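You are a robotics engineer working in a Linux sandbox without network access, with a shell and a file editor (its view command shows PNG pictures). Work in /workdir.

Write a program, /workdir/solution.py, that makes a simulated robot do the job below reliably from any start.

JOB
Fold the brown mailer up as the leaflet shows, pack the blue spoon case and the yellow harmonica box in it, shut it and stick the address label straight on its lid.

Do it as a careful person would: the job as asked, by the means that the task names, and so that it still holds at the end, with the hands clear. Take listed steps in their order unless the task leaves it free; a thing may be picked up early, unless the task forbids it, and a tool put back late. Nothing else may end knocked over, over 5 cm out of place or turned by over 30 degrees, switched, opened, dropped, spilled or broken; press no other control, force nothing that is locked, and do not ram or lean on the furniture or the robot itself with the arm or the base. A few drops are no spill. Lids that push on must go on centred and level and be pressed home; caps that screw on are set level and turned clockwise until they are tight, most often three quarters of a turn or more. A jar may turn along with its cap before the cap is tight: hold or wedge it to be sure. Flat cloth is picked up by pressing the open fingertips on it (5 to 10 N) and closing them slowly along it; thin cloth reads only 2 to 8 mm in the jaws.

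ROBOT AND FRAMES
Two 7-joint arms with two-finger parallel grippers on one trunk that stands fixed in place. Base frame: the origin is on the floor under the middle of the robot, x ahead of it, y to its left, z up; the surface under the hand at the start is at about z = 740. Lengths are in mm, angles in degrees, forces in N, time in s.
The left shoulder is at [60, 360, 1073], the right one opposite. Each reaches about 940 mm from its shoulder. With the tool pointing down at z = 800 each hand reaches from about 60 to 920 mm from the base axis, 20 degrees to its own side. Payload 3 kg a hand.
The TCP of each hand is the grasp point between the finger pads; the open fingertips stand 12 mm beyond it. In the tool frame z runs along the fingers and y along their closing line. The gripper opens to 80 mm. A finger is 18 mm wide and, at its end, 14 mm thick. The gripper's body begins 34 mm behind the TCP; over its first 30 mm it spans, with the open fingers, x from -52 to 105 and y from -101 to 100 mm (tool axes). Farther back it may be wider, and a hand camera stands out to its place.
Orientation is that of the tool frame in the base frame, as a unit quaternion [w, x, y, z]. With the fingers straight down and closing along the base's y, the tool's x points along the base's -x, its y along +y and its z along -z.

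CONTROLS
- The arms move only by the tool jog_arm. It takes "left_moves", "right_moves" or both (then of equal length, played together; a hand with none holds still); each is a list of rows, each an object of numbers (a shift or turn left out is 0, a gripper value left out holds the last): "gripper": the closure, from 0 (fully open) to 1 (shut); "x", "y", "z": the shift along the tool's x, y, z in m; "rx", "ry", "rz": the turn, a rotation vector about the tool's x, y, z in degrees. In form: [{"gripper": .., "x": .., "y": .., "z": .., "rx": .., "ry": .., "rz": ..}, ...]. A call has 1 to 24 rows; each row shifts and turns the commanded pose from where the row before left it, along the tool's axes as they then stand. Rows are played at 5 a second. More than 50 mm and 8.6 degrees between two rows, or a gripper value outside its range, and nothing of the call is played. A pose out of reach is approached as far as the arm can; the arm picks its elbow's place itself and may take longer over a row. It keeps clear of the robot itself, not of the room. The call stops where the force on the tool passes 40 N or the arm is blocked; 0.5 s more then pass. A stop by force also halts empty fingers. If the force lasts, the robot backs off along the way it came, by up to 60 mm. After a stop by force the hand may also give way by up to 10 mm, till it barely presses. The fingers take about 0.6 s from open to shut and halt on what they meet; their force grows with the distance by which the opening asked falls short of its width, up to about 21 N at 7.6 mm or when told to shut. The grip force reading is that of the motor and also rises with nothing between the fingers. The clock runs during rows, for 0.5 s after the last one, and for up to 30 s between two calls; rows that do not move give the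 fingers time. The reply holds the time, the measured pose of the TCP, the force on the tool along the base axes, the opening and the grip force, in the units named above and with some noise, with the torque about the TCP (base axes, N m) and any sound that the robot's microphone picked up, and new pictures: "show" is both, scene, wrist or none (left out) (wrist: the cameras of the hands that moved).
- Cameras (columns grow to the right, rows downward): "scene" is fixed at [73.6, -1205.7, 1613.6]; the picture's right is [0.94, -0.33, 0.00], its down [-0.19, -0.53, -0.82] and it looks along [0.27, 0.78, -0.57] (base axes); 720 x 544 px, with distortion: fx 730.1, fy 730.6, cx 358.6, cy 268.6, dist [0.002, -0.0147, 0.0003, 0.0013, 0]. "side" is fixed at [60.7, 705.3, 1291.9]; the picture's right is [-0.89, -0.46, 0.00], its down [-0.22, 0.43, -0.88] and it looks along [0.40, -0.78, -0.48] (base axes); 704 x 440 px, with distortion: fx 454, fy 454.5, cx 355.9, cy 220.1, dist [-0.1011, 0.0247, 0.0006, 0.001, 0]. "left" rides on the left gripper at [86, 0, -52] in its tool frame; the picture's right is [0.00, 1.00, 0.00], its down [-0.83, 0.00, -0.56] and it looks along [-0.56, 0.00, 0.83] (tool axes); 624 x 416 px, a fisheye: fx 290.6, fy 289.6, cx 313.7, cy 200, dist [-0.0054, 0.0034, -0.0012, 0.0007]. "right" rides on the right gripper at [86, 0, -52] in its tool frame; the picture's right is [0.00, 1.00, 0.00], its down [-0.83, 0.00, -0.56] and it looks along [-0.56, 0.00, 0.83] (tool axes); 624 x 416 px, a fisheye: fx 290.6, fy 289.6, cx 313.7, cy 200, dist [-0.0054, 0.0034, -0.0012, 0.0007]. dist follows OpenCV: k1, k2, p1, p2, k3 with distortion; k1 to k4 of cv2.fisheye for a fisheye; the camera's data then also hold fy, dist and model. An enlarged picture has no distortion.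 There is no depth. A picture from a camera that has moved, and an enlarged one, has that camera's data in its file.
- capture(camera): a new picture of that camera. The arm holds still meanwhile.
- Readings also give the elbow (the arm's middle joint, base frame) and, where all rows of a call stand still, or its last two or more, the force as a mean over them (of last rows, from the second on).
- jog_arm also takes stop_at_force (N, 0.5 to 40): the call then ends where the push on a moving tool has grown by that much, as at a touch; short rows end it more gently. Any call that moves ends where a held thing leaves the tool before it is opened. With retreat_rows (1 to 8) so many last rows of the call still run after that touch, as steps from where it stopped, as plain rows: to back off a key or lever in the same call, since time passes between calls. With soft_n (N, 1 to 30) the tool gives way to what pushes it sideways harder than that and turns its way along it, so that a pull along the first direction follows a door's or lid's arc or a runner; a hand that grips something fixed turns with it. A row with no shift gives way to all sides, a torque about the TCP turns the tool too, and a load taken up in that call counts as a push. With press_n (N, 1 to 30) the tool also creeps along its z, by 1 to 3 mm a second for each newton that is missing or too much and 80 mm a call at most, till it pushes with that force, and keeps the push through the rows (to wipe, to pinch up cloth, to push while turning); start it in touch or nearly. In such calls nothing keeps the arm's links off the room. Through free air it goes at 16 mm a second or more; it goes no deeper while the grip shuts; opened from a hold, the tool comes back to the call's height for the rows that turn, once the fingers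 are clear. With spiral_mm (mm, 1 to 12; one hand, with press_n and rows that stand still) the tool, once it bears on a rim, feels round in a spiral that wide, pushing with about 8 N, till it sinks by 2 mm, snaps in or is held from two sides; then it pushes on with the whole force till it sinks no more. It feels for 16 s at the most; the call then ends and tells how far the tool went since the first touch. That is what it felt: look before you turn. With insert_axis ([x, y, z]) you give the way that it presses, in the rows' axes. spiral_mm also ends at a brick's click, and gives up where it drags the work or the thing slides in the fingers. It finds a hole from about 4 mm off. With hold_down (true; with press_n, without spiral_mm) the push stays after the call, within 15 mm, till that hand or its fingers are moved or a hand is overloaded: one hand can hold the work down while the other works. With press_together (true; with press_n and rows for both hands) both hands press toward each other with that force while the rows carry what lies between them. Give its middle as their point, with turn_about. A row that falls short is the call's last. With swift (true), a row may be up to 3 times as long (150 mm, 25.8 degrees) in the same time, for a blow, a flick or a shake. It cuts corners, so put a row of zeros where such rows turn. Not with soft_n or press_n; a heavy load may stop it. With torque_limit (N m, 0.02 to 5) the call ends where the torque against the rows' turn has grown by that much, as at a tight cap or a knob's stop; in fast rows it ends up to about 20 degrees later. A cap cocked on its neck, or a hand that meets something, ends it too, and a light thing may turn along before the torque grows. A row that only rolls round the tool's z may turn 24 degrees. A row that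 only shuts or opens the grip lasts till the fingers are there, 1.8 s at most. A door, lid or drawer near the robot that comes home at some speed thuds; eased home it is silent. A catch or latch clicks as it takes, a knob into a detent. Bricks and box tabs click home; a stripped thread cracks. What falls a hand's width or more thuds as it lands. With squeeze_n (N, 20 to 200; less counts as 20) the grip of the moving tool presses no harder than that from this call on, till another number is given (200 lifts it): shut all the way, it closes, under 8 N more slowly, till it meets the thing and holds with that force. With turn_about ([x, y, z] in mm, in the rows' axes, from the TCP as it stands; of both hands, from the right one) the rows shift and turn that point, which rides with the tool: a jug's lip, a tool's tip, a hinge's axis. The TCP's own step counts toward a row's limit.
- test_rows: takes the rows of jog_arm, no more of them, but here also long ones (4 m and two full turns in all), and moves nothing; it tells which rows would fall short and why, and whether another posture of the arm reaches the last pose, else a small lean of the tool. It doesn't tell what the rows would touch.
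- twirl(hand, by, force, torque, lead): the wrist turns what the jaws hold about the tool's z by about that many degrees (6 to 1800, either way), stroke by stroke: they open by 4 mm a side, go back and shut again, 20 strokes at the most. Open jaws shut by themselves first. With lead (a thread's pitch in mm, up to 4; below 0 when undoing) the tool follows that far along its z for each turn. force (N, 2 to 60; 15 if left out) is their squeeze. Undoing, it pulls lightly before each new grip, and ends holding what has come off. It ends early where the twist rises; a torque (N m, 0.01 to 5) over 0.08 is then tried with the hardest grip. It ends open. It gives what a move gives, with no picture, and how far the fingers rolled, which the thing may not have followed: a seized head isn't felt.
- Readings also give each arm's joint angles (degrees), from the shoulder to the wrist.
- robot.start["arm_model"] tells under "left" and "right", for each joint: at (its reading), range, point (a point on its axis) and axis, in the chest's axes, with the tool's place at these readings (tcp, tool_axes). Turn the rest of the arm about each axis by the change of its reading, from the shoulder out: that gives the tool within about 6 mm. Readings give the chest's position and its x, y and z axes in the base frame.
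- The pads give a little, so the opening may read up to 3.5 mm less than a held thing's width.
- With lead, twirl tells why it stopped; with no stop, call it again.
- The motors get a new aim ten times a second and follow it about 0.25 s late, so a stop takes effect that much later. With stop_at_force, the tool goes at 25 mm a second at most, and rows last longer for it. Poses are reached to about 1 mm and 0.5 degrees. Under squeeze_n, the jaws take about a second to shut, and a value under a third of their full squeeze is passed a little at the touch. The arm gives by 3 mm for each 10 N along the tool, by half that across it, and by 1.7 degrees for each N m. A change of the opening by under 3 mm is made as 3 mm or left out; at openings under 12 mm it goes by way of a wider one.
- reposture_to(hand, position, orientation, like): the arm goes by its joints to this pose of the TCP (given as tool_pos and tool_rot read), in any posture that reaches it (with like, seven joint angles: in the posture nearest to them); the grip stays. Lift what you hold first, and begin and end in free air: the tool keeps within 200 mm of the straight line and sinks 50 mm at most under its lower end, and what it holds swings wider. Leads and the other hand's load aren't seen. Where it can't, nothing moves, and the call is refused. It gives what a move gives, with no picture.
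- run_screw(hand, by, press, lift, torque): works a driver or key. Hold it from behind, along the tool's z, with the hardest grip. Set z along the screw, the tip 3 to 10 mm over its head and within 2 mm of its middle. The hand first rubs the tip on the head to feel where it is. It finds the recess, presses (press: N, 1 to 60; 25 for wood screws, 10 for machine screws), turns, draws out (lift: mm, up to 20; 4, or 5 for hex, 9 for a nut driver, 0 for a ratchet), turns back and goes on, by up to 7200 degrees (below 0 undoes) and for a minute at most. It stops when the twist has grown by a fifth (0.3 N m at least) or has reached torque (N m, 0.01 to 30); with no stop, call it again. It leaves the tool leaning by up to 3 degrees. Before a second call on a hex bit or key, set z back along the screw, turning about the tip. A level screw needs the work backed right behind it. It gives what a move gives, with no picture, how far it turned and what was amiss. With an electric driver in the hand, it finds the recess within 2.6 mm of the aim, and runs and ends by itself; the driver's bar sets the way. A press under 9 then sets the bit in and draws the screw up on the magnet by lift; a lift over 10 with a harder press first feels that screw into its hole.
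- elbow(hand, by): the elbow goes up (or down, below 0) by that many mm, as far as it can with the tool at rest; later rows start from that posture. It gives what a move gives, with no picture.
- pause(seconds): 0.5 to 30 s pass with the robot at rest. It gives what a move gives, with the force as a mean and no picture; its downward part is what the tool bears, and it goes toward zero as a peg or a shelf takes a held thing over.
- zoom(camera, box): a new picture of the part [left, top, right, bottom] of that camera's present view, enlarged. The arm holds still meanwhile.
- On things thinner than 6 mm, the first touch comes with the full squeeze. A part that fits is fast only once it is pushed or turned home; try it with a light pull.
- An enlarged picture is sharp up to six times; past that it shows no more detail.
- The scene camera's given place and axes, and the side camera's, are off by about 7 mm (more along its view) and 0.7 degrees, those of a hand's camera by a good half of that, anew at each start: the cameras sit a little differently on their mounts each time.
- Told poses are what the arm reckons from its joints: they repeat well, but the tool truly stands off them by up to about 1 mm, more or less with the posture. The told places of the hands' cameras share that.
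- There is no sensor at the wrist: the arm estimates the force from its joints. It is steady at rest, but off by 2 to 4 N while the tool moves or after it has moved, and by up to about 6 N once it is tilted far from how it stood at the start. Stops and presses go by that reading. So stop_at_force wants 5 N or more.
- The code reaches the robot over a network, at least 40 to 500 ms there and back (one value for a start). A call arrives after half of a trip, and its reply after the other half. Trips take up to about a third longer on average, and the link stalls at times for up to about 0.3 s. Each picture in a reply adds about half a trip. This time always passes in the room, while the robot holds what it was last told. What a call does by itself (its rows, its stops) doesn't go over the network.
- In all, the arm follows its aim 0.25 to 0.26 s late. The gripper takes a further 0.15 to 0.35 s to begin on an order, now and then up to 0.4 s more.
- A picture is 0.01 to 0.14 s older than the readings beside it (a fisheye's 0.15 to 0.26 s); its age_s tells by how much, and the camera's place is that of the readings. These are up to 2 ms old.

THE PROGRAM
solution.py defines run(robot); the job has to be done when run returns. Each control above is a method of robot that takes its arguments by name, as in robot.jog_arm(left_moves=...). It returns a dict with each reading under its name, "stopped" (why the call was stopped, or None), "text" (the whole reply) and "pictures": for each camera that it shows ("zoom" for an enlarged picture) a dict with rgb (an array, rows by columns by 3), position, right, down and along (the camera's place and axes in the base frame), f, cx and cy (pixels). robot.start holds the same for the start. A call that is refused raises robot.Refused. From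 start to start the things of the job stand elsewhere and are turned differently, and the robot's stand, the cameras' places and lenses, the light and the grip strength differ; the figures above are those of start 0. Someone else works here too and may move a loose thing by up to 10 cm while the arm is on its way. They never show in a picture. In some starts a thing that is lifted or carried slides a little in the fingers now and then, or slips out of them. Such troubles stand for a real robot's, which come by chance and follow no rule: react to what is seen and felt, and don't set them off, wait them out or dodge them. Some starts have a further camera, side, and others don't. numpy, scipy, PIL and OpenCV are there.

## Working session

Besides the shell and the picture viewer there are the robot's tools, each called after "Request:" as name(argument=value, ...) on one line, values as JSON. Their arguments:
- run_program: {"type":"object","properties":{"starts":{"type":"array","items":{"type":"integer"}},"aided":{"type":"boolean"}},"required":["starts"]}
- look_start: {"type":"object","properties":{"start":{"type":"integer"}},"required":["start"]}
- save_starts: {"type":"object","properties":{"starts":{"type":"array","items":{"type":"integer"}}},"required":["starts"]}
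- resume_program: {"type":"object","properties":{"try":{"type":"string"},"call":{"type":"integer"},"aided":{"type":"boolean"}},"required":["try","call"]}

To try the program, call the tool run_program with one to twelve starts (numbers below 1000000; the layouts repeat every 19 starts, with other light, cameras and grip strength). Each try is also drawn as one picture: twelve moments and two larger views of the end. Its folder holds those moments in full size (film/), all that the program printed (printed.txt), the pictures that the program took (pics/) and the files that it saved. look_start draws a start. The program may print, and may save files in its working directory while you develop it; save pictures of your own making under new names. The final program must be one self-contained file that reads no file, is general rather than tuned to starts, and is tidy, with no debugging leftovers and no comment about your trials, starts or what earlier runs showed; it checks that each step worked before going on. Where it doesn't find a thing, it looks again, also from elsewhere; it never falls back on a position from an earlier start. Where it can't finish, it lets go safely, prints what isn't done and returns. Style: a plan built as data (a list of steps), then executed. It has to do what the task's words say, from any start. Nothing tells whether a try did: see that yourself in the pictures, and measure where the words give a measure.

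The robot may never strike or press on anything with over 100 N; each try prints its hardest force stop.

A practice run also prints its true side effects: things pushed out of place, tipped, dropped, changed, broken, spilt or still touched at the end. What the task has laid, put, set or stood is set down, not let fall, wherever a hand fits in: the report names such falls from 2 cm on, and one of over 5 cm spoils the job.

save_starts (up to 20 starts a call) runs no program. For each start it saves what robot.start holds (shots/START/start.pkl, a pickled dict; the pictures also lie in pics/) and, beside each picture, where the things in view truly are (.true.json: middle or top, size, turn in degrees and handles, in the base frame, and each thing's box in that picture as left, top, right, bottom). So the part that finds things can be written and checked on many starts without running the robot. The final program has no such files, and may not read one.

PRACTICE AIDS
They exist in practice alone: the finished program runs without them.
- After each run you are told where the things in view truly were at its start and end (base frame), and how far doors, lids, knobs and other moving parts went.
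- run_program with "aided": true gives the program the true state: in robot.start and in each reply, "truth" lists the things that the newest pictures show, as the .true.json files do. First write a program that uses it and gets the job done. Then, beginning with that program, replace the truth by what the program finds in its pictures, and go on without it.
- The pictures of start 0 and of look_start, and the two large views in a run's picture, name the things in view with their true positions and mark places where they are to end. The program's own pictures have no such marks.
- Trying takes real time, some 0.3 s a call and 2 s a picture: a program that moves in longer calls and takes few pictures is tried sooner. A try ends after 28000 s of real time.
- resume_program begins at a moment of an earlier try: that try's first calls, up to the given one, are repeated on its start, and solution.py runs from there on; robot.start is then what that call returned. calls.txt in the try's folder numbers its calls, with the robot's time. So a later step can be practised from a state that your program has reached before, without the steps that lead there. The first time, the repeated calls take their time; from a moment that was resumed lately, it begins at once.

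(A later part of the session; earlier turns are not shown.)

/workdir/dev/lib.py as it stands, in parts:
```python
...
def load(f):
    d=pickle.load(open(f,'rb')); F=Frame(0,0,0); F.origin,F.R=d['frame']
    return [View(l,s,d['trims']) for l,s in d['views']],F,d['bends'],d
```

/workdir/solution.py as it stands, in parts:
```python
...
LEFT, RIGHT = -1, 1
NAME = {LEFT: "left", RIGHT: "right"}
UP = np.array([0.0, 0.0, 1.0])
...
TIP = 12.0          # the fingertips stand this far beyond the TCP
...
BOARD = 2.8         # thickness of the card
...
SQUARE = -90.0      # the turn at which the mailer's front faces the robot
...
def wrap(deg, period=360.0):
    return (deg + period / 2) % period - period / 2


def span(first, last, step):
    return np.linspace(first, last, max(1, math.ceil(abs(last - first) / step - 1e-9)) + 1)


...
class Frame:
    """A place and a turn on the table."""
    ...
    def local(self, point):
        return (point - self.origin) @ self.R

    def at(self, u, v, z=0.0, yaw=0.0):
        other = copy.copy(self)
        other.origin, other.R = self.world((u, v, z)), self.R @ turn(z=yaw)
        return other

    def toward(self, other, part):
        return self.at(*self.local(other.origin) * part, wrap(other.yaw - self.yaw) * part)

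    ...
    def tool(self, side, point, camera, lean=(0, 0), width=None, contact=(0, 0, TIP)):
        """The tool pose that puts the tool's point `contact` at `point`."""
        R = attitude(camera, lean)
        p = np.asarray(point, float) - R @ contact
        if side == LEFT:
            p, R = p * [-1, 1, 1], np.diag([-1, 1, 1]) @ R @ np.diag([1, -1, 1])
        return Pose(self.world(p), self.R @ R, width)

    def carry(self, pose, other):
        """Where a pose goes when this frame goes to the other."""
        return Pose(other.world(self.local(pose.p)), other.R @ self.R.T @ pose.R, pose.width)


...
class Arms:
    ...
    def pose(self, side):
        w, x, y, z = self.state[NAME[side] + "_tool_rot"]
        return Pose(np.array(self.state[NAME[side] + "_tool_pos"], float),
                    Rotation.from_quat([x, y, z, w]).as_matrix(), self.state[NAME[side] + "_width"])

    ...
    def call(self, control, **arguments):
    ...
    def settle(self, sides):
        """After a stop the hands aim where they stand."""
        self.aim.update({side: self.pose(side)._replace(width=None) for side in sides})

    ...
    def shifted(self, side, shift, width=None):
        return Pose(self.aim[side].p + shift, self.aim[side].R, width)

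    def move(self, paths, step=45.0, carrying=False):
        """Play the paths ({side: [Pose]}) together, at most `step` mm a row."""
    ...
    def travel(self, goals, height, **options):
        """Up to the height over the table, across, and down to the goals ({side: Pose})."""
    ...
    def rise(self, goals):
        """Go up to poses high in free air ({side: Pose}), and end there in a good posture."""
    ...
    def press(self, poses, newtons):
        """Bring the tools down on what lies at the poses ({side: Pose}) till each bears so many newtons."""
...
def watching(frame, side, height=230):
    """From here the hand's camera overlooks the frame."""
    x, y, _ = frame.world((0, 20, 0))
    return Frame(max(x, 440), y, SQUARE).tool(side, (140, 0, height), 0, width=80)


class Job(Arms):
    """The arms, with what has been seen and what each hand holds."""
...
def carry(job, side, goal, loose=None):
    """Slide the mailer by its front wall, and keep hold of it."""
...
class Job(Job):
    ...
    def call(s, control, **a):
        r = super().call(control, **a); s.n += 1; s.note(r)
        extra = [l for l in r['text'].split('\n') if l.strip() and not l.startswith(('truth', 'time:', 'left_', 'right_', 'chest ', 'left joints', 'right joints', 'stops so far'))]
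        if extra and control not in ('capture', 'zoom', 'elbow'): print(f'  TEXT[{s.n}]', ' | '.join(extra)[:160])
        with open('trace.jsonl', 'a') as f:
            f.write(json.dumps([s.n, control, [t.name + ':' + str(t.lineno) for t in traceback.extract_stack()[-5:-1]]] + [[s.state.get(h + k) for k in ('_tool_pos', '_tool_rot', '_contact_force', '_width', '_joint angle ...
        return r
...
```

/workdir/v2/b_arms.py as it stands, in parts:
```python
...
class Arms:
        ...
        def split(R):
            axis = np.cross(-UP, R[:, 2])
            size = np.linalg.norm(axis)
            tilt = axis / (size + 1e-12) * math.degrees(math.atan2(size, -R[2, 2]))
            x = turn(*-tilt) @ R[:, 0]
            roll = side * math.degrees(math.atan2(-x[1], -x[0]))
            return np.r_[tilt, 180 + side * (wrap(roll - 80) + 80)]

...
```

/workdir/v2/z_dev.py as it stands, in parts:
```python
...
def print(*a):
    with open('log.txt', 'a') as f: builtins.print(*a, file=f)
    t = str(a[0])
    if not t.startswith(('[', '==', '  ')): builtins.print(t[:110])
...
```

```bash
cd /workdir; cat v2/f_pack.py v2/g_close.py v2/h_plan.py v2/z_dev.py
```

```text
# ---------------------------------------------------------------- the lid

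LID_AT_REST = 25    # how far over level the lid stands once it has been laid back
LID_HELD = 5        # and how far while its wings are folded
OPEN_LID = {"lid": 8, "tuck": 12}
ANY_OPEN_LID = {"lid": (0, -20, -42, -65), "tuck": (0, 20, 42, 64)}
ANY_LID = {"lid": (-65, -35, -5, 25, 55, 90), "tuck": (64, 64, 70, 75, 80, 90)}


def lid_frame(box, rise):
    """The mailer's frame turned with the lid, which stands `rise` over level behind the box."""
    return box.tipped((0, 64, HINGE), u=rise)


def tuck_grip(box, side, rise, slope, width=0, out=0):
    """The jaws along the tuck flap, which stands `slope` over level."""
    flap = lid_frame(box, rise).tipped((0, 188.7, HINGE), u=slope - rise - 90)
    return flap.tool(side, (52, 188.7, HINGE + 36 + out), 0, (8, 0), width, TCP)


def take_tuck(job, side, slope):
    rise = 90 + job.bends["lid"]
    job.travel({side: tuck_grip(job.box, side, rise, slope, 70, 45)}, 210)
    job.go(side, tuck_grip(job.box, side, rise, slope, 70), step=15)
    job.grip(side, 0)
    job.wait(0.5)
    job.holds[side] = "tuck"
    #@ job.log('tuck')
    require(1.5 < job.pose(side).width < 6, "the tuck flap is not in the jaws")
    return rise


def lay_lid_back(job):
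    """Bend the lid far back, out of the way of the hands; that also creases its tuck flap."""
    carry(job, RIGHT, job.site(BOX_ROOM, 470, 0))
    rise = take_tuck(job, LEFT, 90)
    job.go(LEFT, *(tuck_grip(job.box, LEFT, a, 92) for a in span(rise, -22, 6)), carrying=True)
    job.wait(2)
    #@ job.log('back')
    job.go(LEFT, *(tuck_grip(job.box, LEFT, a, 92) for a in span(-22, LID_HELD, 6)))
    require(1.5 < job.pose(LEFT).width < 6, "the tuck flap has slipped out of the jaws")


def fold_wing(job, side):
    """The other hand holds the lid level by its tuck flap; this one folds the wing far over."""
    release(job, side)
    if job.holds[-side] != "tuck":
        rise = take_tuck(job, -side, 92)
        job.go(-side, *(tuck_grip(job.box, -side, a, 92) for a in span(rise, LID_HELD, 5)))
    lid, wing = lid_frame(job.box, LID_HELD), NAME[side] + " wing"

    def finger(u, z, lean=35):
        return lid.tool(side, (u, 142, HINGE + z), 0, (lean, 0), 0, (-9, 0, TIP))

    def fold(a):
        return finger(*arc((92, 0), 39, a), np.interp(a, [45, 110, 160], [35, 25, 5]))

    job.travel({side: finger(160, 30)}, 130)
    job.go(side, finger(155, -22), finger(128, -22), step=12)
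    job.go(side, finger(127, 0), finger(122, 26), step=6)
    job.go(side, *map(fold, span(45, 160, 8)))
    job.wait(3)
    #@ job.log('wing')
    job.go(side, *map(fold, span(150, 70, 10)), finger(160, 80, 25))
    job.bends[wing] = 95
    release(job, -side)
    job.look(loose=OPEN_LID)
    require(job.shows({wing: 95}, {wing: 30}), f"the {wing} does not stand")


# ---------------------------------------------------------------- packing

def hold_rim(job, side):
    """Steady the box under a fingertip on its side wall."""
    if job.holds[side] != "rim":
        hold = job.box.tool(side, (101, -44, RIM), 0, (38, 0), 0, (9, 0, TIP))
        job.travel({side: hold._replace(p=hold.p + 25 * UP)}, 120)
        job.press({side: hold}, 9)
        job.holds[side] = "rim"


def over(frame, height, width=80):
    """The left hand above a thing that lies along the frame's u."""
    return frame.at(0, 0, 0, wrap(frame.yaw + 60, 180) - 60 - frame.yaw).tool(LEFT, (0, 0, height), 0, width=width)


def pick(job, shape):
    """Take one of the goods near its top, so that the hand will clear the box's rim; gives the pose of the grip."""
    for _ in range(3):
        place = find(job, shape, LEFT, TRAY, lambda place: over(place, 110))
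        job.go(LEFT, over(place, shape.height + 20, shape.width + 22))
        close = fit(job.photograph(LEFT), shape, place, loose={"z": 3}, reaches=(12, 8, 5, 3))
        #@ print('      close support %.2f' % close.support['all'], place.local(close.frame.origin)); job.spotted(shape, close.frame)
        if close.support["all"] > 0.15 and close.frame.near(place, 10, 6):
            break
    grip = over(place, shape.height - 12, shape.width + 22)
    job.go(LEFT, grip, step=12)
    job.grip(LEFT, 0)
    job.wait(0.5)
    #@ job.log('got', 0)
    require(has(job, shape), f"{shape.name} is not in the jaws")
    return grip


def has(job, shape):
    return abs(job.pose(LEFT).width - shape.width + 1) < 4


def pack(job, shape, v):
    """Set one of the goods down on the box's floor, at v."""
    if job.holds[RIGHT] != "rim":
        release(job, RIGHT)
    job.look(loose=OPEN_LID)
    hold_rim(job, RIGHT)
    grip = pick(job, shape)

    def inside(z, width=0):
        return job.box.tool(LEFT, (0, v, BOARD + shape.height - 12 + z), 0, width=width)

    try:
        job.go(LEFT, job.shifted(LEFT, 25 * UP), step=10, carrying=True)
        job.travel({LEFT: inside(75)}, 90, carrying=True)
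        job.go(LEFT, inside(25), step=10, carrying=True)
        job.go(LEFT, inside(3), step=5, carrying=True)
        #@ job.log('down')
        require(has(job, shape), f"{shape.name} has slipped out of the jaws")
    except Trouble:
        if has(job, shape):
            job.travel({LEFT: grip._replace(width=0)}, 110, step=15)
        raise
    job.grip(LEFT, shape.width + 5)
    job.go(LEFT, inside(20, None), step=8)
    job.go(LEFT, inside(85, None), step=15)
    #@ job.log('put'); job.spotted(shape, job.box)


def push_back(job, shape, v):
    """Slide what lies in the box to v, to make room for the fingers."""
    def fingers(v, z):
        return job.box.tool(LEFT, (0, v, z), 0, width=0)

    end = v - shape.width / 2 - 14
    hold_rim(job, RIGHT)
    job.travel({LEFT: fingers(-31, 80)}, 105)
    job.go(LEFT, fingers(-31, 70))
    job.go(LEFT, fingers(-31, 19), step=10)
    job.go(LEFT, fingers(end, 19), step=4)
    #@ job.log('pushed')
    job.go(LEFT, fingers(end - 6, 19), fingers(end - 6, 100), step=15)
    #@ job.log('up'); job.spotted(shape, job.box)


# ---------------------------------------------------------------- shutting

def crease_tuck(job):
    """Bring the lid up by its tuck flap, and bend the flap well in on the way."""
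    if job.bends["lid"] > -40:
        return
    release(job, RIGHT)
    job.look(loose=OPEN_LID)
    hold_rim(job, LEFT)
    rise = take_tuck(job, RIGHT, 92)

    def raised(a, width=0, out=0):
        return tuck_grip(job.box, RIGHT, a, np.interp(a, [25, 100], [92, 150]), width, out)

    job.go(RIGHT, *map(raised, span(rise, 100, 5)), carrying=True)
    job.wait(2)
    #@ job.log('100')
    job.go(RIGHT, *map(raised, span(100, 70, 5)))
    job.grip(RIGHT, 60)
    job.go(RIGHT, raised(70, 60, 50))
    job.holds[RIGHT] = None
    job.look(loose={"lid": (-65, -40, -18), "tuck": (64, 60, 55)})
    require(job.bends["lid"] > -40, "the lid has not come up")


# The back finger's way with the lid: the lid's angle, the finger's distance from its edge, and its slant to it.
LID_WAY = [(-40, 15, 85), (-20, 15, 70), (0, 15, 50), (15, 22, 38), (30, 30, 25), (44, 47, 14), (54, 47, 14)]


def shut(job):
    """The right hand takes the lid and its tuck flap between its fingers, and steers the flap into the box;
    the left one steadies the box, and then backs it."""
    box = job.box

    def astride(v, z, width, lean=0):
        return box.tool(RIGHT, (10, v, z), 0, (5, lean), width, (0, -width / 2, TIP))

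    def on_lid(past, inset, slant, width):
        """The back finger on the lid, which stands `past` beyond upright; the front one before the flap."""
        v, z = arc((64, HINGE), 124.7 - inset, 90 + past)
        return astride(v + 1.4 * cos(past), z + 1.4 * sin(past), width, 90 - past - slant)

    def backstop(v, z, u=30):
        return box.tool(LEFT, (u, v, z), 90, (0, 38), 80, (-9, 0, TIP))

    hold_rim(job, LEFT)
    way = [entry for entry in LID_WAY[:-1] if entry[0] > job.bends["lid"] - 14] or LID_WAY[-1:]
    first, past = on_lid(*way[0], 80), way[-1][0]
    behind = first._replace(p=first.p + box.R @ (0, 35 * cos(way[0][0]), 35 * max(sin(way[0][0]), 0)))
    job.travel({RIGHT: behind._replace(p=behind.p - 48 * behind.R[:, 2])}, 235)
    job.go(RIGHT, behind, step=12)
    job.go(RIGHT, *(on_lid(*entry, 80) for entry in way), step=6)
    #@ job.log('44')
    job.go(RIGHT, *(on_lid(past, 47, 14 + 22 * part, 80 - 34 * part) for part in span(0, 1, 0.1)))
    #@ job.log('folded')
    job.go(LEFT, job.shifted(LEFT, 8 * UP), box.tool(LEFT, (160, -44, 90), 0, (38, 0), 0), step=10)
    job.holds[LEFT] = None
    job.move({LEFT: [box.tool(LEFT, (170, 130, 90), 0, (30, 0), 0)], RIGHT: [on_lid(54, 47, 36, 46)]})
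    job.go(LEFT, *job.swing(LEFT, job.aim[LEFT], backstop(130, 60, 70)), backstop(110, 45))
    job.go(LEFT, backstop(66, 42), step=5)
    #@ job.log('stop')
    job.go(RIGHT, *(on_lid(a, 47, 36, 43) for a in span(54, 75, 2)))
    #@ job.log('75')
    job.go(RIGHT, *(on_lid(75 + 5 * part, 47, 36 - 30 * part, 46 + 14 * part) for part in span(0, 1, 0.1)))
    job.go(RIGHT, astride(-10, 80, 40), astride(-36, 82, 0), step=10)
    #@ job.log('sprung')
    job.go(RIGHT, astride(-36, 59.5, 0), step=1.5)
    job.wait(2)
    #@ job.log('pressed')
    job.move({RIGHT: [astride(-36, 130, 0)], LEFT: [backstop(110, 80)]}, step=10)
    job.look(loose={"lid": (55, 90), "tuck": (80, 90)})
    require(job.bends["lid"] > 82, "the lid has sprung open")
    job.bends.update({"lid": 90, "tuck": 90})


# ---------------------------------------------------------------- the label

LABEL_PLACE = 20    # the leaflet shows the label upright, this far right of the lid's middle


def label_grip(label, side, u, z, width, lean):
    """The jaws from the side over the label's free end, the lower fingertip at u, z."""
    return label.tool(side, (u, -37, z), -90, (lean, 0), width, (0, width / 2, TIP))


def upright(label):
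    """The label lies on its feeder with its top away from the robot."""
    return label.at(0, 0, 0, wrap(label.yaw - SQUARE, 180) + SQUARE - label.yaw)


def peel_label(job):
    """Take the label off its feeder; gives the hand that holds it."""
    label = upright(find(job, LABEL, RIGHT, FEEDER, lambda place: upright(place).tool(RIGHT, (0, 50, 125), -90, width=80)))
    wrist = label.world((190, -37, 0))
    side = RIGHT if math.hypot(wrist[0] - 60, wrist[1] + 360) > 325 else LEFT
    if side == LEFT:
        job.travel({RIGHT: Pose(np.array([450.0, -640.0, TABLE + 360]), attitude(-135), 80)}, 260)

    def jaws(u, z, width):
        return label_grip(label, side, u, z, width, 48)

    job.travel({side: jaws(60, 45, 30)}, 190)
    job.go(side, jaws(45, 9, 30), jaws(17, 3, 30), step=8)
    job.go(side, *(jaws(17, 3 + (30 - width) * 0.2, width) for width in span(24, 0, 6)))
    #@ job.log('pinch')
    job.go(side, jaws(10, 35, 0), jaws(5, 60, 0), step=3)
    job.go(side, jaws(5, 95, 0))
    #@ job.log('peeled')
    return side


def stick_label(job):
    """One hand lays the label's free edge on the lid; the other pins it there, and then presses it on all over."""
    job.look()
    side = peel_label(job)
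    spot = job.box.at(LABEL_PLACE, 1, RIM - 0.8)

    def jaws(u, z, width=0, v=0):
        return label_grip(spot.at(side * 5, v), side, u, z, 0, 32)._replace(width=width)

    def pin(v, z):
        return spot.tool(-side, (4, v, z), 90, (0, 35), 26, (9, 0, TIP))

    def dab(u, v, z):
        return spot.tool(-side, (u, v, z - 1.5 + v * 0.026), 0, width=0)

    job.travel({side: jaws(-7, 58)}, 170)
    job.travel({-side: spot.tool(-side, (130, 30, 110), 0, (10, 0), 80)}, 150)
    #@ job.photograph(-side); job.spotted(LABEL, spot.at(0, 0, 45))
    job.go(-side, spot.tool(-side, (200, 100, 90), 0, (10, 0)))
    job.go(-side, *job.swing(-side, job.aim[-side], pin(120, 70)))
    #@ job.log('over')
    job.go(side, jaws(-7, 44), jaws(3, 36), jaws(9, 24), step=2)
    #@ job.log('laid'); job.spotted(LABEL, spot)
    job.go(-side, pin(36, 35), pin(36, 10), step=12)
    job.press({-side: pin(36, 0)}, 10)
    job.grip(side, 8)
    job.go(side, jaws(16, 22, 8, -28), step=2)
    #@ job.log('away'); job.spotted(LABEL, spot)
    job.move({side: [jaws(30, 40, 8, -35), jaws(160, 90, 8, -35)], -side: [pin(36, 8), pin(36, 40)]}, step=15)
    job.travel({-side: dab(0, 0, 10)}, 110)
    for u, v in itertools.product((-24, -8, 8, 24), (33, 0, -33)):
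        job.go(-side, *(dab(u, v, z) for z in (5, 5, 0, -3, -3, -3, 5)))
    job.go(-side, job.shifted(-side, 60 * UP))
    job.look()
    #@ job.spotted(LABEL, spot)


# ---------------------------------------------------------------- the plan

# A step that fails is tried again, after a fresh look at the mailer and at the creases named in `loose`.
Step = namedtuple("Step", "name action arguments loose tries", defaults=((), None, 3))

PLAN = [
    Step("survey the table", survey),
    Step("lay the blank square", lay_square),
    Step("raise the front wall", raise_front, (), {"front": (0, 16, 50, 88)}),
    Step("crease the back wall", crease_back, (), {**HANGING_LID, "back": (0, 15, 28)}),
    Step("raise the back wall", raise_back, (), {**HANGING_LID, "back": (30, 45, 60)}),
    Step("turn in the right ears", fold_ears, (RIGHT,), HANGING_LID),
    Step("turn in the left ears", fold_ears, (LEFT,), HANGING_LID),
    Step("fold the right side", fold_first_side, (), {"back": (60, 75, 90)}),
    Step("fold the left side", fold_second_side),
    Step("lay the lid back", lay_lid_back, (), ANY_OPEN_LID),
    Step("fold the right wing", fold_wing, (RIGHT,), ANY_OPEN_LID),
    Step("fold the left wing", fold_wing, (LEFT,), ANY_OPEN_LID),
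    Step("pack the spoon case", pack, (SPOON_CASE, 9), OPEN_LID),
    Step("push it to the back", push_back, (SPOON_CASE, 41), OPEN_LID),
    Step("pack the harmonica box", pack, (HARMONICA_BOX, -17), OPEN_LID),
    Step("crease the tuck flap", crease_tuck, (), ANY_LID),
    Step("shut the lid", shut, (), ANY_LID),
    Step("stick the label on", stick_label, (), None, 1),
]


def let_go(job):
    """Open what is shut on the mailer, and draw both hands back the way their fingers point."""
    job.settle(NAME)
    for side in NAME:
        try:
            if job.holds[side] != "rim":
                job.grip(side, min(job.pose(side).width + 20, 80))
            job.holds[side] = None
            if job.pose(side).p[2] < TABLE + 220:
                job.go(side, job.shifted(side, -70 * job.aim[side].R[:, 2]), step=10)
        except Trouble as trouble:
            print(f"the {NAME[side]} hand could not draw back: {trouble}")


def run(robot):
    job = Job(robot)
    for number, step in enumerate(PLAN):
        #@ if job.begin(number, step): continue
        for attempt in range(step.tries):
            try:
                if attempt and job.box:
                    job.look(loose=step.loose)
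                step.action(job, *step.arguments)
                break
            except Trouble as trouble:
                print(f"{step.name}: {trouble}")
                #@ job.failed()
                let_go(job)
        else:
            print("Not done:", "; ".join(rest.name for rest in PLAN[number:]))
            return
    #@ job.begin(len(PLAN), None)
    print("The mailer is folded, packed, shut and labelled.")


import json, pickle, base64, traceback
from PIL import Image
np.set_printoptions(precision=1, suppress=True, linewidth=170)
import builtins
def print(*a):
    with open('log.txt', 'a') as f: builtins.print(*a, file=f)
    t = str(a[0])
    if not t.startswith(('[', '==', '  ')): builtins.print(t[:110])
TRUE = {'the spoon case': 'blue spoon case', 'the harmonica box': 'yellow harmonica box', 'the label': 'address label'}
def ab(k):
    k = k.replace('brown mailer ', '').replace('outer wall', 'wall').replace('wall top', 'top').replace('inner wall', 'inner').replace('lid wing', 'wing').replace('tuck flap', 'tuck').replace('front wall', 'front').replace('back wall', 'back').split()
    return ''.join(w[0] for w in k[:-1]) + k[-1][:4]
class Job(Job):
    KEEP = 'aim trims holds box bends clear seen truth prev n'.split()
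    def __init__(s, robot):
        super().__init__(robot); s.truth = {}; s.prev = {}; s.n = 0; s.first = 0; s.note(robot.start); s.k = 0; s.fresh = set()
        if RESUME:
            st = pickle.loads(base64.b64decode(RESUME)); s.first = st.pop('step')
            def frame(a):
                if a is None: return None
                f = Frame(0, 0, 0); f.origin, f.R = a; return f
            st['aim'] = {k: Pose(*a) for k, a in st['aim'].items()}; st['box'] = frame(st['box']); st['seen'] = {k: frame(a) for k, a in st['seen'].items()}
            st['clear'] = np.unpackbits(st['clear'])[:GRID[..., 0].size].reshape(GRID.shape[:2]) > 0
            s.__dict__.update(st)
    def begin(s, number, step):
        if number < s.first or number > LAST + 1: return True
        if number > 0:
            st = {k: getattr(s, k) for k in s.KEEP}; raw = lambda f: f and (f.origin, f.R)
            st.update(step=number, aim={k: tuple(a) for k, a in s.aim.items()}, box=raw(s.box), seen={k: raw(f) for k, f in s.seen.items()}, clear=np.packbits(s.clear))
            pickle.dump(st, open(f'state{number}.pkl', 'wb'))
        if number > LAST or not step: return True
        print(f'== {number} {step.name} (call {s.n}, {s.state["time"]:.0f} s)', s.shoved())
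    def shoved(s):
        o = ''
        for k, t in s.truth.items():
            if any(w in k for w in ('tray', 'feeder', 'leaflet')):
                now = np.r_[t['centre'][:2], t['yaw']]; d = now - s.prev.setdefault('at ' + k, now)
                if np.abs(d).max() > 3: o += f' SHOVED {k} {d}'; s.prev['at ' + k] = now
        return o
    def note(s, r):
        t = r.get('truth')
        if t:
            if isinstance(t, dict): t = t.get('things', t)
            for x in t: s.truth[x['name']] = dict(x, n=s.n)
    def call(s, control, **a):
        r = super().call(control, **a); s.n += 1; s.note(r)
        extra = [l for l in r['text'].split('\n') if l.strip() and not l.startswith(('truth', 'time:', 'left_', 'right_', 'chest ', 'left joints', 'right joints', 'stops so far'))]
        if extra and control not in ('capture', 'zoom', 'elbow'): print(f'  TEXT[{s.n}]', ' | '.join(extra)[:160])
        with open('trace.jsonl', 'a') as f:
            f.write(json.dumps([s.n, control, [t.name + ':' + str(t.lineno) for t in traceback.extract_stack()[-5:-1]]] + [[s.state.get(h + k) for k in ('_tool_pos', '_tool_rot', '_contact_force', '_width', '_joint angles')] for h in NAME.values()], default=lambda x: x.tolist()) + '\n')
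        return r
    def changes(s):
        now = {ab(k): v['now'] for k, v in s.truth.items() if 'now' in v}
        d = {k: v for k, v in now.items() if abs(v - s.prev.get(k, 0)) > (0.9 if k[1:] in ('top', 'inne') else 2.5)}; s.prev.update(d)
        o = ' '.join(f'{k}={v:.0f}' for k, v in d.items()); m = s.truth.get('brown mailer')
        if m and s.box and m['n'] > s.n - 3: o = 'box(%.0f %.0f %.0f|%.0f|%s) ' % (*s.box.local(np.array(m['centre'], float)), wrap(m['yaw'] - s.box.yaw), m.get('tilt')) + o
        return o
    def log(s, tag, pic=1):
        if pic and LOGS:
            for c in ('scene', 'side')[:LOGS]:
                try: s.robot.start['pictures'][c] if not RESUME else 0; s.call('capture', camera=c)
                except (Trouble, KeyError): pass
        F = s.box
        print(f'[{s.n}] {tag:7s}', *[NAME[h][0].upper() + '(%.0f %.0f %.0f)F(%.0f %.0f %.0f)w%.0f q%.0f,%.0f,%.0f' % (*F.local(s.pose(h).p), *F.R.T @ s.force(h), s.pose(h).width, *s.joints(h)[[2, 4, 5]]) for h in NAME], s.changes())
    def fitted(s, r):
        keep, s.box = s.box, r.frame
        print(f'[{s.n}] look    sup {r.support["all"]:.2f} moved(%.0f %.0f|%.1f)' % (*keep.local(r.frame.origin)[:2], wrap(r.frame.yaw - keep.yaw)), *[f'{ab(k)}~{v:.0f}' for k, v in r.bends.items() if abs(v - s.bends.get(k, 0)) > .5], '|', s.changes()); s.box = keep
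        s.overlay(MAILER, r)
    def overlay(s, shape, r):
        for view in s.views:
            im = np.ascontiguousarray(view.lens['rgb']).copy()
            for l in shape.loops(r.frame, r.bends, view.eye): cv2.polylines(im, [np.round(view.pixels(l) * 8).astype(np.int32)], True, (255, 0, 255), 1, cv2.LINE_AA, 3)
            Image.fromarray(im).save(f'fit{s.n:03d}{NAME[view.side][0]}.jpg', quality=88)
        pickle.dump(dict(views=[(v.lens, v.side) for v in s.views], trims=s.trims, frame=(r.frame.origin, r.frame.R), bends=r.bends, truth=s.truth, shape=shape.name), open(f'fit{s.n:03d}.pkl', 'wb'))
    def spotted(s, shape, F):
        t = s.truth.get(TRUE[shape.name])
        print(f'[{s.n}] {shape.name}', 'NOT FOUND' if not F else t and 'off (%.1f %.1f %.1f|%.1f) tilt %s' % (*F.local(np.array(t['centre'], float)), wrap(t['yaw'] - F.yaw, 180), t.get('tilt')) or F.origin)
        if F: s.overlay(shape, Fit(F, {}, {}))
    def save_map(s): Image.fromarray(np.uint8(s.clear.T[::-1, ::-1]) * 255).save('map.png')
    def failed(s):
        print('   at', [t.name + ':' + str(t.lineno) for t in traceback.extract_tb(__import__('sys').exc_info()[2])][1:4])
        if s.box: s.log('FAILED')
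```

```bash
cd /workdir; for s in 43 46; do echo "#### $s"; sed 's/ q[-0-9,]*//g' runs/086_start$s/log.txt | cut -c1-200 | head -50; done; cat dev/tr.py
```

```text
#### 43
== 0 survey the table (call 0, 0 s) 
      the mailer at [358.3 -89.9 740. ] support 0.90
[15] look    sup 0.86 moved(2 -3|-0.2) | box(0 -0 1|1|0) 
      trims [-0.2 -2.7 -1.6  0.  -0.1  0.1] [ 3.5  0.8  0.6 -0.2 -0.2  0.7]
      the spoon case at [347.1 315.6 745. ] support 0.39
      the spoon case at [346.4 319.3 745. ] support 0.38
      the spoon case at [343.3 322.5 745. ] support 0.59
[15] the spoon case off (0.0 -1.7 11.0|0.1) tilt 0
      the harmonica box at [376.6 238.8 745. ] support 0.91
[15] the harmonica box off (-0.6 0.4 12.0|0.2) tilt 0
      the label at [ 325.4 -432.1  815. ] support 0.97
[15] the label off (1.7 -1.0 0.0|1.5) tilt 0
== 1 lay the blank square (call 15, 21 s) 
      site [432. -64.] blocked 0
[21] look    sup 0.81 moved(-0 0|-0.0) | box(0 -1 1|1|0) 
      via [354.6 -90.2] -119 [416.5 -69.2] [432. -64.] cost 39 instead of 44
  TEXT[26] stopped in row 7 (right hand): the force on the tool passed its limit at 40 N (the readings are from after the stop); the commanded pose is now the measured one
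lay the blank square: stopped in row 7 (right hand): the force on the tool passed its limit at 40 N (the readings are from after the stop); the commanded pose is now the measured one
   at ['lay_square:722', 'drag:711', 'move:207']
[27] FAILED  L(-129 21 17)F(-1 0 1)w0 R(87 106 17)F(1 -0 2)w10 box(-13 5 1|3|0) 
[37] look    sup 0.87 moved(-13 6|2.7) | box(1 -1 1|-0|0) 
      site [432. -64.] blocked 0
[43] look    sup 0.88 moved(-0 -0|-0.0) | box(1 -1 1|-0|0) 
      via [366.  -81.4] -116 [399.  -72.7] [432. -64.] cost 28 instead of 28
  TEXT[47] stopped in row 10 (right hand): the force on the tool passed its limit at 40 N (the readings are from after the stop); the commanded pose is now the measured on
lay the blank square: stopped in row 10 (right hand): the force on the tool passed its limit at 40 N (the readings are from after the stop); the commanded pose is now the measured one
   at ['lay_square:722', 'drag:711', 'move:207']
[48] FAILED  L(-134 23 17)F(-1 0 2)w0 R(81 114 17)F(2 -2 2)w0 box(-14 11 2|5|0) 
[59] look    sup 0.95 moved(-14 13|5.1) | box(0 -1 1|1|0) 
      site [432. -64.] blocked 0
[65] look    sup 0.94 moved(0 0|0.0) | box(0 -1 1|1|0) 
      via [383.8 -74.3] -111 [407.9 -69.1] [432. -64.] cost 21 instead of 21
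  TEXT[70] stopped in row 5 (right hand): the force on the tool passed its limit at 40 N (the readings are from after the stop); the commanded pose is now the measured one
lay the blank square: stopped in row 5 (right hand): the force on the tool passed its limit at 40 N (the readings are from after the stop); the commanded pose is now the measured one
   at ['lay_square:722', 'drag:711', 'move:207']
[71] FAILED  L(-120 30 17)F(-1 -1 3)w0 R(105 83 17)F(0 -1 1)w0 box(-3 4 1|3|0) 
Not done: lay the blank square; raise the front wall; crease the back wall; raise the back wall; turn in the right ears; turn in the left ears; fold the right side; fold the left side; lay the lid bac
#### 46
== 0 survey the table (call 0, 0 s) 
      the mailer at [449.1 -87.4 740. ] support 0.79
[15] look    sup 0.90 moved(-1 -1|0.1) | box(-0 0 1|0|0) 
      trims [ 3.5  4.6  0.6  0.  -0.4 -0.3] [ 1.1  0.4  9.2  0.1  0.2 -0.2]
      the spoon case at [466.2 238.4 745. ] support 0.52
[15] the spoon case off (2.8 2.9 11.0|-0.7) tilt 0
      the harmonica box at [373.6 239.1 745. ] support 0.90
[15] the harmonica box off (-0.1 -1.4 12.0|-0.5) tilt 0
      the label at [ 442.9 -494.1  815. ] support 1.00
[15] the label off (0.4 0.8 0.0|0.3) tilt 0
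== 1 lay the blank square (call 15, 22 s) 
      site [460. -80.] blocked 0
[21] look    sup 0.87 moved(-0 0|-0.0) | box(0 0 1|0|0) 
      via [448.9 -86. ] -109 [482.7 -82.9] [460. -80.] cost 29 instead of 58
  TEXT[27] stopped in row 3 (right hand): the force on the tool passed its limit at 40 N (the readings are from after the stop); the commanded pose is now the measured one
lay the blank square: stopped in row 3 (right hand): the force on the tool passed its limit at 40 N (the readings are from after the stop); the commanded pose is now the measured one
   at ['lay_square:722', 'drag:711', 'move:207']
[28] FAILED  L(-118 31 17)F(1 1 1)w0 R(111 79 17)F(-1 -0 2)w0 box(-2 0 1|0|0) 
[38] look    sup 0.87 moved(-2 0|0.7) | box(-1 -0 1|-1|0) 
      site [460. -80.] blocked 0
[44] look    sup 0.88 moved(0 -0|0.0) | box(-1 -0 1|-1|0) 
      via [449.8 -84.6] -108 [458.  -80.9] [460. -80.] cost 27 instead of 45
[57] look    sup 0.87 moved(-2 -13|-8.6) | box(0 -0 2|-0|0) 
      via [447.2 -77.9] -99 [457.4 -79.6] [460. -80.] cost 11 instead of 12
  TEXT[61] stopped in row 3 (right hand): the force on the tool passed its limit at 40 N (the readings are from after the stop); the commanded pose is now the measured one
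lay the blank square: stopped in row 3 (right hand): the force on the tool passed its limit at 40 N (the readings are from after the stop); the commanded pose is now the measured one
   at ['lay_square:722', 'drag:711', 'move:207']
[62] FAILED  L(-117 42 17)F(-0 -0 1)w0 R(116 63 17)F(1 1 0)w0 box(-0 1 2|1|0) 
[72] look    sup 0.86 moved(-0 1|0.5) | box(0 -0 1|0|0) 
      site [460. -80.] blocked 0
[78] look    sup 0.87 moved(-0 0|0.0) | box(0 -0 1|0|0) 
      via [448.3 -77.8] -98 [457.7 -79.6] [460. -80.] cost 10 instead of 10
  TEXT[84] stopped in row 3 (right hand): the force on the tool passed its limit at 40 N (the readings are from after the stop); the commanded pose is now the measured one
lay the blank square: stopped in row 3 (right hand): the force on the tool passed its limit at 40 N (the readings are from after the stop); the commanded pose is now the measured one
   at ['lay_square:722', 'drag:711', 'move:207']
[85] FAILED  L(-117 41 17)F(1 -1 -0)w0 R(116 62 17)F(0 -0 0)w0 box(0 1 2|0|0) 
Not done: lay the blank square; raise the front wall; crease the back wall; raise the back wall; turn in the right ears; turn in the left ears; fold the right side; fold the left side; lay the lid bac
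import sys,json,glob,numpy as np
np.set_printoptions(precision=0,suppress=True,linewidth=200)
d=glob.glob('/workdir/runs/'+sys.argv[1])[0]; a,b=int(sys.argv[2]),int(sys.argv[3]); H=sys.argv[4] if len(sys.argv)>4 else 'LR'
for l in open(d+'/trace.jsonl'):
    n,c,w,L,R=json.loads(l)
    if a<=n<=b and c not in('capture',):
        print(n,c[:3],[x for x in w if x.split(':')[0] not in('move','go','call','run','<module>')][-1],*[f'{k}{np.array(X[0]).round().astype(int)} F{np.array(X[2]).round().astype(int)} w{X[3]:.0f} q{np.array(X[4]).round().astype(int)}'.replace('  ',' ').replace('  ',' ').replace('[ ','[') for k,X in (('L',L),('R',R)) if k in H])
```

```bash
cd /workdir; for d in runs/0[6-8]*; do [ -f $d/log.txt ] || continue; a=$(awk '/^== 1 /{f=1} /^== 2 /{f=0} f' $d/log.txt); [ -n "$a" ] && echo "$d looks $(echo "$a" | grep -c 'look ') stops $(echo "$a" | grep -c 'TEXT.*40 N')"; done; cat runs/086_start46/calls.txt | sed -n 22,30p | cut -c1-900; ls runs/086_start46 runs/086_start46/film
```

```text
runs/084_start38 looks 3 stops 0
runs/084_start39 looks 4 stops 0
runs/084_start40 looks 4 stops 1
runs/084_start41 looks 3 stops 0
runs/085_start38 looks 3 stops 0
runs/085_start41 looks 3 stops 0
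runs/086_start42 looks 5 stops 0
runs/086_start43 looks 5 stops 3
runs/086_start44 looks 4 stops 1
runs/086_start45 looks 7 stops 2
runs/086_start46 looks 6 stops 3
runs/086_start47 looks 6 stops 2
runs/086_start48 looks 2 stops 0
runs/086_start49 looks 5 stops 1
22 36.4 s jog_arm
23 37.7 s jog_arm
24 39.5 s jog_arm
25 40.5 s jog_arm
26 41.6 s jog_arm
27 43.0 s jog_arm
28 43.4 s capture
29 45.0 s jog_arm
30 47.2 s jog_arm
runs/086_start46:
calls.txt
film
film.png
fit015.pkl
fit015l.jpg
fit015r.jpg
fit021.pkl
fit021l.jpg
fit021r.jpg
fit038.pkl
fit038l.jpg
fit038r.jpg
fit044.pkl
fit044l.jpg
fit044r.jpg
fit057.pkl
fit057l.jpg
fit057r.jpg
fit072.pkl
fit072l.jpg
fit072r.jpg
fit078.pkl
fit078l.jpg
fit078r.jpg
log.txt
map.png
pics
printed.txt
solution.py
state1.pkl
trace.jsonl

runs/086_start46/film:
00_0s.png
01_15s.png
02_28s.png
03_43s.png
04_55s.png
05_69s.png
06_80s.png
07_91s.png
08_101s.png
09_121s.png
10_128s.png
11_136s.png
```

```bash
cd /workdir; python3 dev/tr.py 086_start46 22 28; python3 dev/tr.py 086_start46 44 61;  cat runs/086_start46/printed.txt | head -30
```

```text
22 jog travel:255 L[516 12 772] F[1 -1 0] w0 q[19 35 17 124 10 17 -77] R[476 -219 771] F[0 0 1] w0 q[-1 23 21 147 41 6 -102]
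23 jog press:276 L[516 13 760] F[1 0 0] w0 q[19 36 17 124 10 16 -77] R[477 -218 761] F[1 0 1] w0 q[-2 25 22 146 41 4 -103]
24 jog press:280 L[516 12 757] F[-1 2 3] w0 q[19 37 16 123 10 16 -77] R[477 -218 757] F[-1 1 6] w0 q[-2 26 22 146 41 4 -103]
25 jog press:280 L[516 12 757] F[-1 2 3] w0 q[19 37 16 123 10 16 -77] R[477 -218 757] F[0 1 6] w0 q[-2 26 22 146 41 4 -103]
26 jog press:280 L[516 12 757] F[-1 2 4] w0 q[19 37 16 123 10 16 -77] R[477 -218 757] F[0 1 6] w0 q[-2 26 22 146 41 4 -103]
27 jog drag:711 L[517 16 757] F[0 -1 1] w0 q[19 37 16 124 11 15 -76] R[487 -217 757] F[0 1 2] w0 q[0 26 20 144 38 6 -103]
45 jog travel:255 L[517 14 771] F[0 0 0] w0 q[16 35 19 124 8 17 -75] R[480 -214 771] F[0 1 0] w0 q[-1 24 22 146 40 7 -102]
46 jog press:276 L[516 14 761] F[0 0 1] w0 q[16 37 18 124 8 16 -75] R[479 -214 760] F[0 1 1] w0 q[-2 26 22 146 40 5 -103]
47 jog press:280 L[516 14 757] F[0 0 2] w0 q[17 37 18 124 7 16 -75] R[479 -214 757] F[-1 0 6] w0 q[-2 26 22 145 40 5 -103]
48 jog press:280 L[516 14 757] F[0 0 5] w0 q[17 37 18 124 7 15 -75] R[479 -214 757] F[-1 1 8] w0 q[-2 26 22 145 40 5 -103]
49 jog press:280 L[516 14 757] F[-1 0 7] w0 q[17 37 18 124 7 15 -75] R[479 -214 757] F[0 0 5] w0 q[-2 26 22 145 40 5 -103]
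50 jog drag:711 L[490 35 757] F[0 -2 4] w0 q[20 34 16 132 15 5 -61] R[531 -192 757] F[-4 0 4] w0 q[5 30 13 134 26 17 -109]
51 jog drag:712 L[489 35 760] F[-1 0 0] w0 q[21 33 16 133 15 6 -61] R[532 -191 762] F[0 1 -1] w0 q[5 29 13 134 26 18 -109]
52 jog travel:255 L[480 59 982] F[0 0 0] w80 q[20 1 15 131 0 48 -54] R[481 -220 982] F[0 0 -2] w80 q[6 -11 12 145 4 45 -74]
53 rep untwist:173 L[480 60 982] F[2 0 -1] w80 q[20 1 15 131 0 48 -54] R[481 -220 982] F[0 1 -2] w80 q[6 -11 12 145 4 45 -74]
54 rep untwist:173 L[480 60 982] F[3 0 -1] w80 q[20 1 15 131 0 48 -54] R[480 -220 982] F[0 1 -2] w80 q[0 -11 18 145 5 46 -76]
55 pau wait:159 L[480 60 982] F[3 0 -2] w80 q[20 1 15 131 0 48 -54] R[480 -220 982] F[1 0 -2] w80 q[0 -11 18 145 5 45 -76]
58 jog travel:255 L[506 30 771] F[2 0 0] w0 q[17 33 18 128 12 14 -75] R[488 -203 771] F[0 0 0] w0 q[0 24 20 145 32 8 -98]
59 jog press:276 L[506 31 760] F[0 -2 0] w0 q[17 35 18 128 12 13 -75] R[487 -202 761] F[1 0 1] w0 q[-1 26 21 144 32 7 -99]
60 jog press:280 L[506 31 757] F[-1 1 4] w0 q[17 35 18 128 12 12 -75] R[487 -202 757] F[0 -1 6] w0 q[-1 27 21 144 32 6 -99]
61 jog drag:711 L[506 31 757] F[0 0 1] w0 q[18 35 17 128 12 12 -74] R[492 -202 757] F[0 -1 0] w0 q[0 27 20 143 30 7 -99]
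lay the blank square: stopped in row 3 (right hand): the force on the tool passed its limit at 40 N (the readi
lay the blank square: stopped in row 3 (right hand): the force on the tool passed its limit at 40 N (the readi
lay the blank square: stopped in row 3 (right hand): the force on the tool passed its limit at 40 N (the readi
Not done:
```

```bash
cd /workdir; cat mk.py ed.py; grep -h "via" runs/08[456]*/log.txt | awk '{print $0}' | grep -v -- '-90 \[' | head -40 | cut -c1-90; python3 - <<'E'
import json,glob
for f in sorted(glob.glob('/workdir/shots/*/'),key=lambda s:int(s.split('/')[-2]))[:19]:
    t=[g for g in glob.glob(f+'**/*scene*.true.json',recursive=True)]
    if not t: print(f,'none'); continue
    d=json.load(open(t[0])); d=d.get('things',d) if isinstance(d,dict) else d
    m=[x for x in d if x['name']=='brown mailer'][0]
    print(f.split('/')[-2],[round(c) for c in m['centre'][:2]],round(m['yaw']),end=' | ')
E
```

```text
#!/usr/bin/env python3
"""mk.py [final] [-l LAST] [-g LOGS] [-r RUNDIR STEP]"""
import sys,glob,re,pickle,base64
a=sys.argv[1:]; opt=lambda k,d,n=1:(a[a.index(k)+n] if k in a else d)
src=''.join(open(f).read() for f in sorted(glob.glob('/workdir/v2/[a-y]_*.py')))
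if 'final' in a: src=re.sub(r'(?m)^ *#@ .*\n','',src)
else:
    R=None
    if '-r' in a:
        d=glob.glob('/workdir/runs/'+opt('-r',0))[0]; b=open(f'{d}/state{opt("-r",0,2)}.pkl','rb').read(); R=base64.b64encode(b); print('resume',d.split('/')[-1],pickle.loads(b)['n'])
    src=src.replace('#@ ','')+f'\n\nLAST={opt("-l",99)}; LOGS={opt("-g",1)}; RESUME={R!r}\n'+open('/workdir/v2/z_dev.py').read()
compile(src,'s','exec'); open('/workdir/solution.py','w').write(src)
import glob
def rep(old,new,count=1):
    hits=[f for f in glob.glob('/workdir/v2/*.py') if old in open(f).read()]
    assert len(hits)==1,(len(hits),old[:70])
    s=open(hits[0]).read(); assert count==0 or s.count(old)==count,(s.count(old),old[:70]); open(hits[0],'w').write(s.replace(old,new))
def cut(start,end,new):
    hits=[f for f in glob.glob('/workdir/v2/*.py') if start in open(f).read()]
    assert len(hits)==1,(len(hits),start[:70])
    s=open(hits[0]).read(); a=s.index(start); b=s.index(end,a+1) if end else len(s); open(hits[0],'w').write(s[:a]+new+s[b:])
      via [ 523.4 -222.1] -7 [ 566.6 -187.6] [460. -64.] cost 101 instead of 226
      via [ 552.5 -166.7] -28 [ 506.2 -115.3] [460. -64.] cost 56 instead of 56
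      via [ 505.7 -113.8] -59 [482.9 -88.9] [460. -64.] cost 28 instead of 28
      via [465.7 -71.7] -85 [462.9 -67.8] [460. -64.] cost 9 instead of 9
      via [468.6 -64.8] -89 [446.3 -64.4] [424. -64.] cost 20 instead of 20
      via [423.8 -63.8] -94 [471.9 -63.9] [520. -64.] cost 39 instead of 39
      via [573.2 -64.8] -87 [520.6 -44.4] [468. -24.] cost 46 instead of 46
      via [354.6 -90.2] -119 [416.5 -69.2] [432. -64.] cost 39 instead of 44
      via [366.  -81.4] -116 [399.  -72.7] [432. -64.] cost 28 instead of 28
      via [383.8 -74.3] -111 [407.9 -69.1] [432. -64.] cost 21 instead of 21
      via [392.  -61.9] -80 [448.8 -50.9] [428. -40.] cost 54 instead of 174
      via [409.8 -58.8] -81 [425.1 -68.7] [428. -40.] cost 32 instead of 44
      via [433.5 -40.3] -88 [428.8 -40.2] [424. -40.] cost 9 instead of 9
      via [424.8 -38.5] -89 [472.4 -19.3] [520.   0.] cost 42 instead of 42
      via [522.9 -32.8] -89 [495.5 -16.4] [468.   0.] cost 27 instead of 27
      via [401.4 -54. ] -136 [416.3 -97.2] [ 420. -108.] cost 81 instead of 121
      via [401.8 -57.2] -134 [416.4 -97.8] [ 420. -108.] cost 73 instead of 107
      via [400.8 -59.3] -131 [416.2 -98.3] [ 420. -108.] cost 68 instead of 98
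      via [ 403.5 -106.5] -100 [ 411.7 -107.3] [ 420. -108.] cost 10 instead of 10
      via [ 419.1 -107.1] -92 [ 419.6 -107.6] [ 420. -108.] cost 8 instead of 8
      via [ 417.2 -108.3] -93 [472.6 -80.2] [528. -52.] cost 50 instead of 50
      via [530.9 -54.2] -92 [501.4 -49.1] [472. -44.] cost 25 instead of 25
      via [448.9 -86. ] -109 [482.7 -82.9] [460. -80.] cost 29 instead of 58
      via [449.8 -84.6] -108 [458.  -80.9] [460. -80.] cost 27 instead of 45
      via [447.2 -77.9] -99 [457.4 -79.6] [460. -80.] cost 11 instead of 12
      via [448.3 -77.8] -98 [457.7 -79.6] [460. -80.] cost 10 instead of 10
      via [426.7 -93.2] -113 [ 424.5 -108.2] [ 424. -112.] cost 14 instead of 17
      via [423.9 -96.4] -109 [ 424.  -104.2] [ 424. -112.] cost 10 instead of 10
      via [422.7 -98. ] -107 [ 423.3 -105. ] [ 424. -112.] cost 10 instead of 10
      via [ 429.3 -110.5] -92 [ 418.7 -111.2] [ 408. -112.] cost 12 instead of 12
      via [ 404.6 -112.2] -92 [503.3 -82.6] [552. -52.] cost 65 instead of 69
      via [422.3  21.9] -108 [423.7 -27.6] [424. -40.] cost 28 instead of 30
      via [429.4 -35.2] -92 [426.7 -43.6] [424. -52.] cost 11 instead of 11
      via [420.4 -52.6] -97 [470.2 -26.3] [520.   0.] cost 46 instead of 46
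      via [521.8  -2.5] -88 [494.9  -1.2] [468.   0.] cost 23 instead of 23
      via [ 482.1 -137.7] -60 [ 517.5 -136.2] [ 492. -108.] cost 55 instead of 133
      via [ 490.3 -139.1] -65 [ 516.6 -112. ] [ 492. -108.] cost 39 instead of 57
      via [ 486.7 -113.5] -84 [ 489.4 -110.7] [ 492. -108.] cost 9 instead of 9
      via [ 500.2 -109.2] -87 [ 495.1 -108.1] [ 440. -108.] cost 48 instead of 55
      via [ 435.4 -108. ] -95 [ 543.6 -112. ] [604. -64.] cost 81 instead of 145
0 [456, -198] -41 | 1 [467, -89] -38 | 2 [379, -101] -88 | 3 [431, 33] -118 | 4 [523, -222] -7 | 5 [354, -90] -118 | 6 [393, -62] -81 | 7 [401, -53] -136 | 8 [449, -86] -109 | 9 [426, -93] -113 | 10 [423, 22] -108 | 11 [482, -138] -60 | 12 [563, -29] -61 | 13 [351, -23] -92 | 14 [415, -95] -61 | 15 [411, -217] -88 | 16 [353, -74] -79 | 17 [382, 49] -75 | 18 [486, -87] -66 | 
```

```bash
cd /workdir; cat > dev/exp_drag.py <<'E'

def true_box(job):
    job.call('capture', camera='scene'); m = job.truth['brown mailer']
    job.box = Frame(*m['centre'][:2], m['yaw']); return job.box

def drag_v(job, goal, kind):
    box = job.box
    if kind[0] == 'old':
        middle = box.at(0, 50, 0, SQUARE - box.yaw - wrap(goal.yaw - box.yaw) / 2)
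        poses = {side: middle.tool(side, (122, 0, BOARD), 0, (14, 0), 0, (9, 0, TIP)) for side in NAME}
    elif kind[0] == 'base':
        middle = box.at(0, 0, 0, SQUARE - box.yaw - wrap(goal.yaw - box.yaw) / 2)
        poses = {side: middle.tool(side, (72, 0, BOARD), 0, (18, 0), 0, (9, 0, TIP)) for side in NAME}
    else:
        middle = box.at(0, 0, 0, 0)
        poses = {RIGHT: middle.tool(RIGHT, (0, 0, BOARD), -90, (0, 0), 80)}
        job.travel({LEFT: watching(box, LEFT)._replace(p=np.array([450, 200, 1000.]))}, 200)
    job.travel({side: pose._replace(p=pose.p + 15 * UP) for side, pose in poses.items()}, 60)
    job.press(poses, kind[1])
    stop = 0
    try:
        job.move({side: [box.carry(job.aim[side], box.toward(goal, part)) for part in span(0, 1, 1 / kind[2])[1:]] for side in poses}, step=45)
    except Trouble as t: stop = 1
    job.move({side: [job.shifted(side, 6 * UP)] for side in poses}, step=1.5)
    job.move({side: [job.shifted(side, 40 * UP)] for side in poses})
    now = true_box(job)
    print('EXP', kind, 'stop', stop, 'miss %.0f %.0f|%.0f' % (*goal.local(now.origin)[:2], wrap(now.yaw - goal.yaw)), 'of %.0f|%.0f' % (np.linalg.norm(goal.origin - box.origin), wrap(goal.yaw - box.yaw)))

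def print(*a):
    with open('log.txt', 'a') as f: builtins.print(*a, file=f)

def run(robot):
    job = Job(robot); job.rise({s: watching(Frame(450, -40, -90), s) for s in NAME})
    box = true_box(job); k = 0
    for kind in [('base', 5, 10), ('old', 5, 10), ('base', 5, 4), ('old', 5, 4), ('one', 8, 10), ('one', 8, 4), ('base', 3, 4), ('base', 8, 4)]:
        for _ in range(3):
            k += 1
            goal = Frame(box.origin[0] + 25 * (k % 2), box.origin[1] + 25 * (k // 2 % 2) - 12, -90 + (12 if k % 2 else -12))
            try: drag_v(job, goal, kind)
            except Trouble as t: print('EXP', kind, 'trouble', t); job.settle(NAME)
E
./mk.py; cat dev/exp_drag.py >> solution.py
```

```text
(no output)
```

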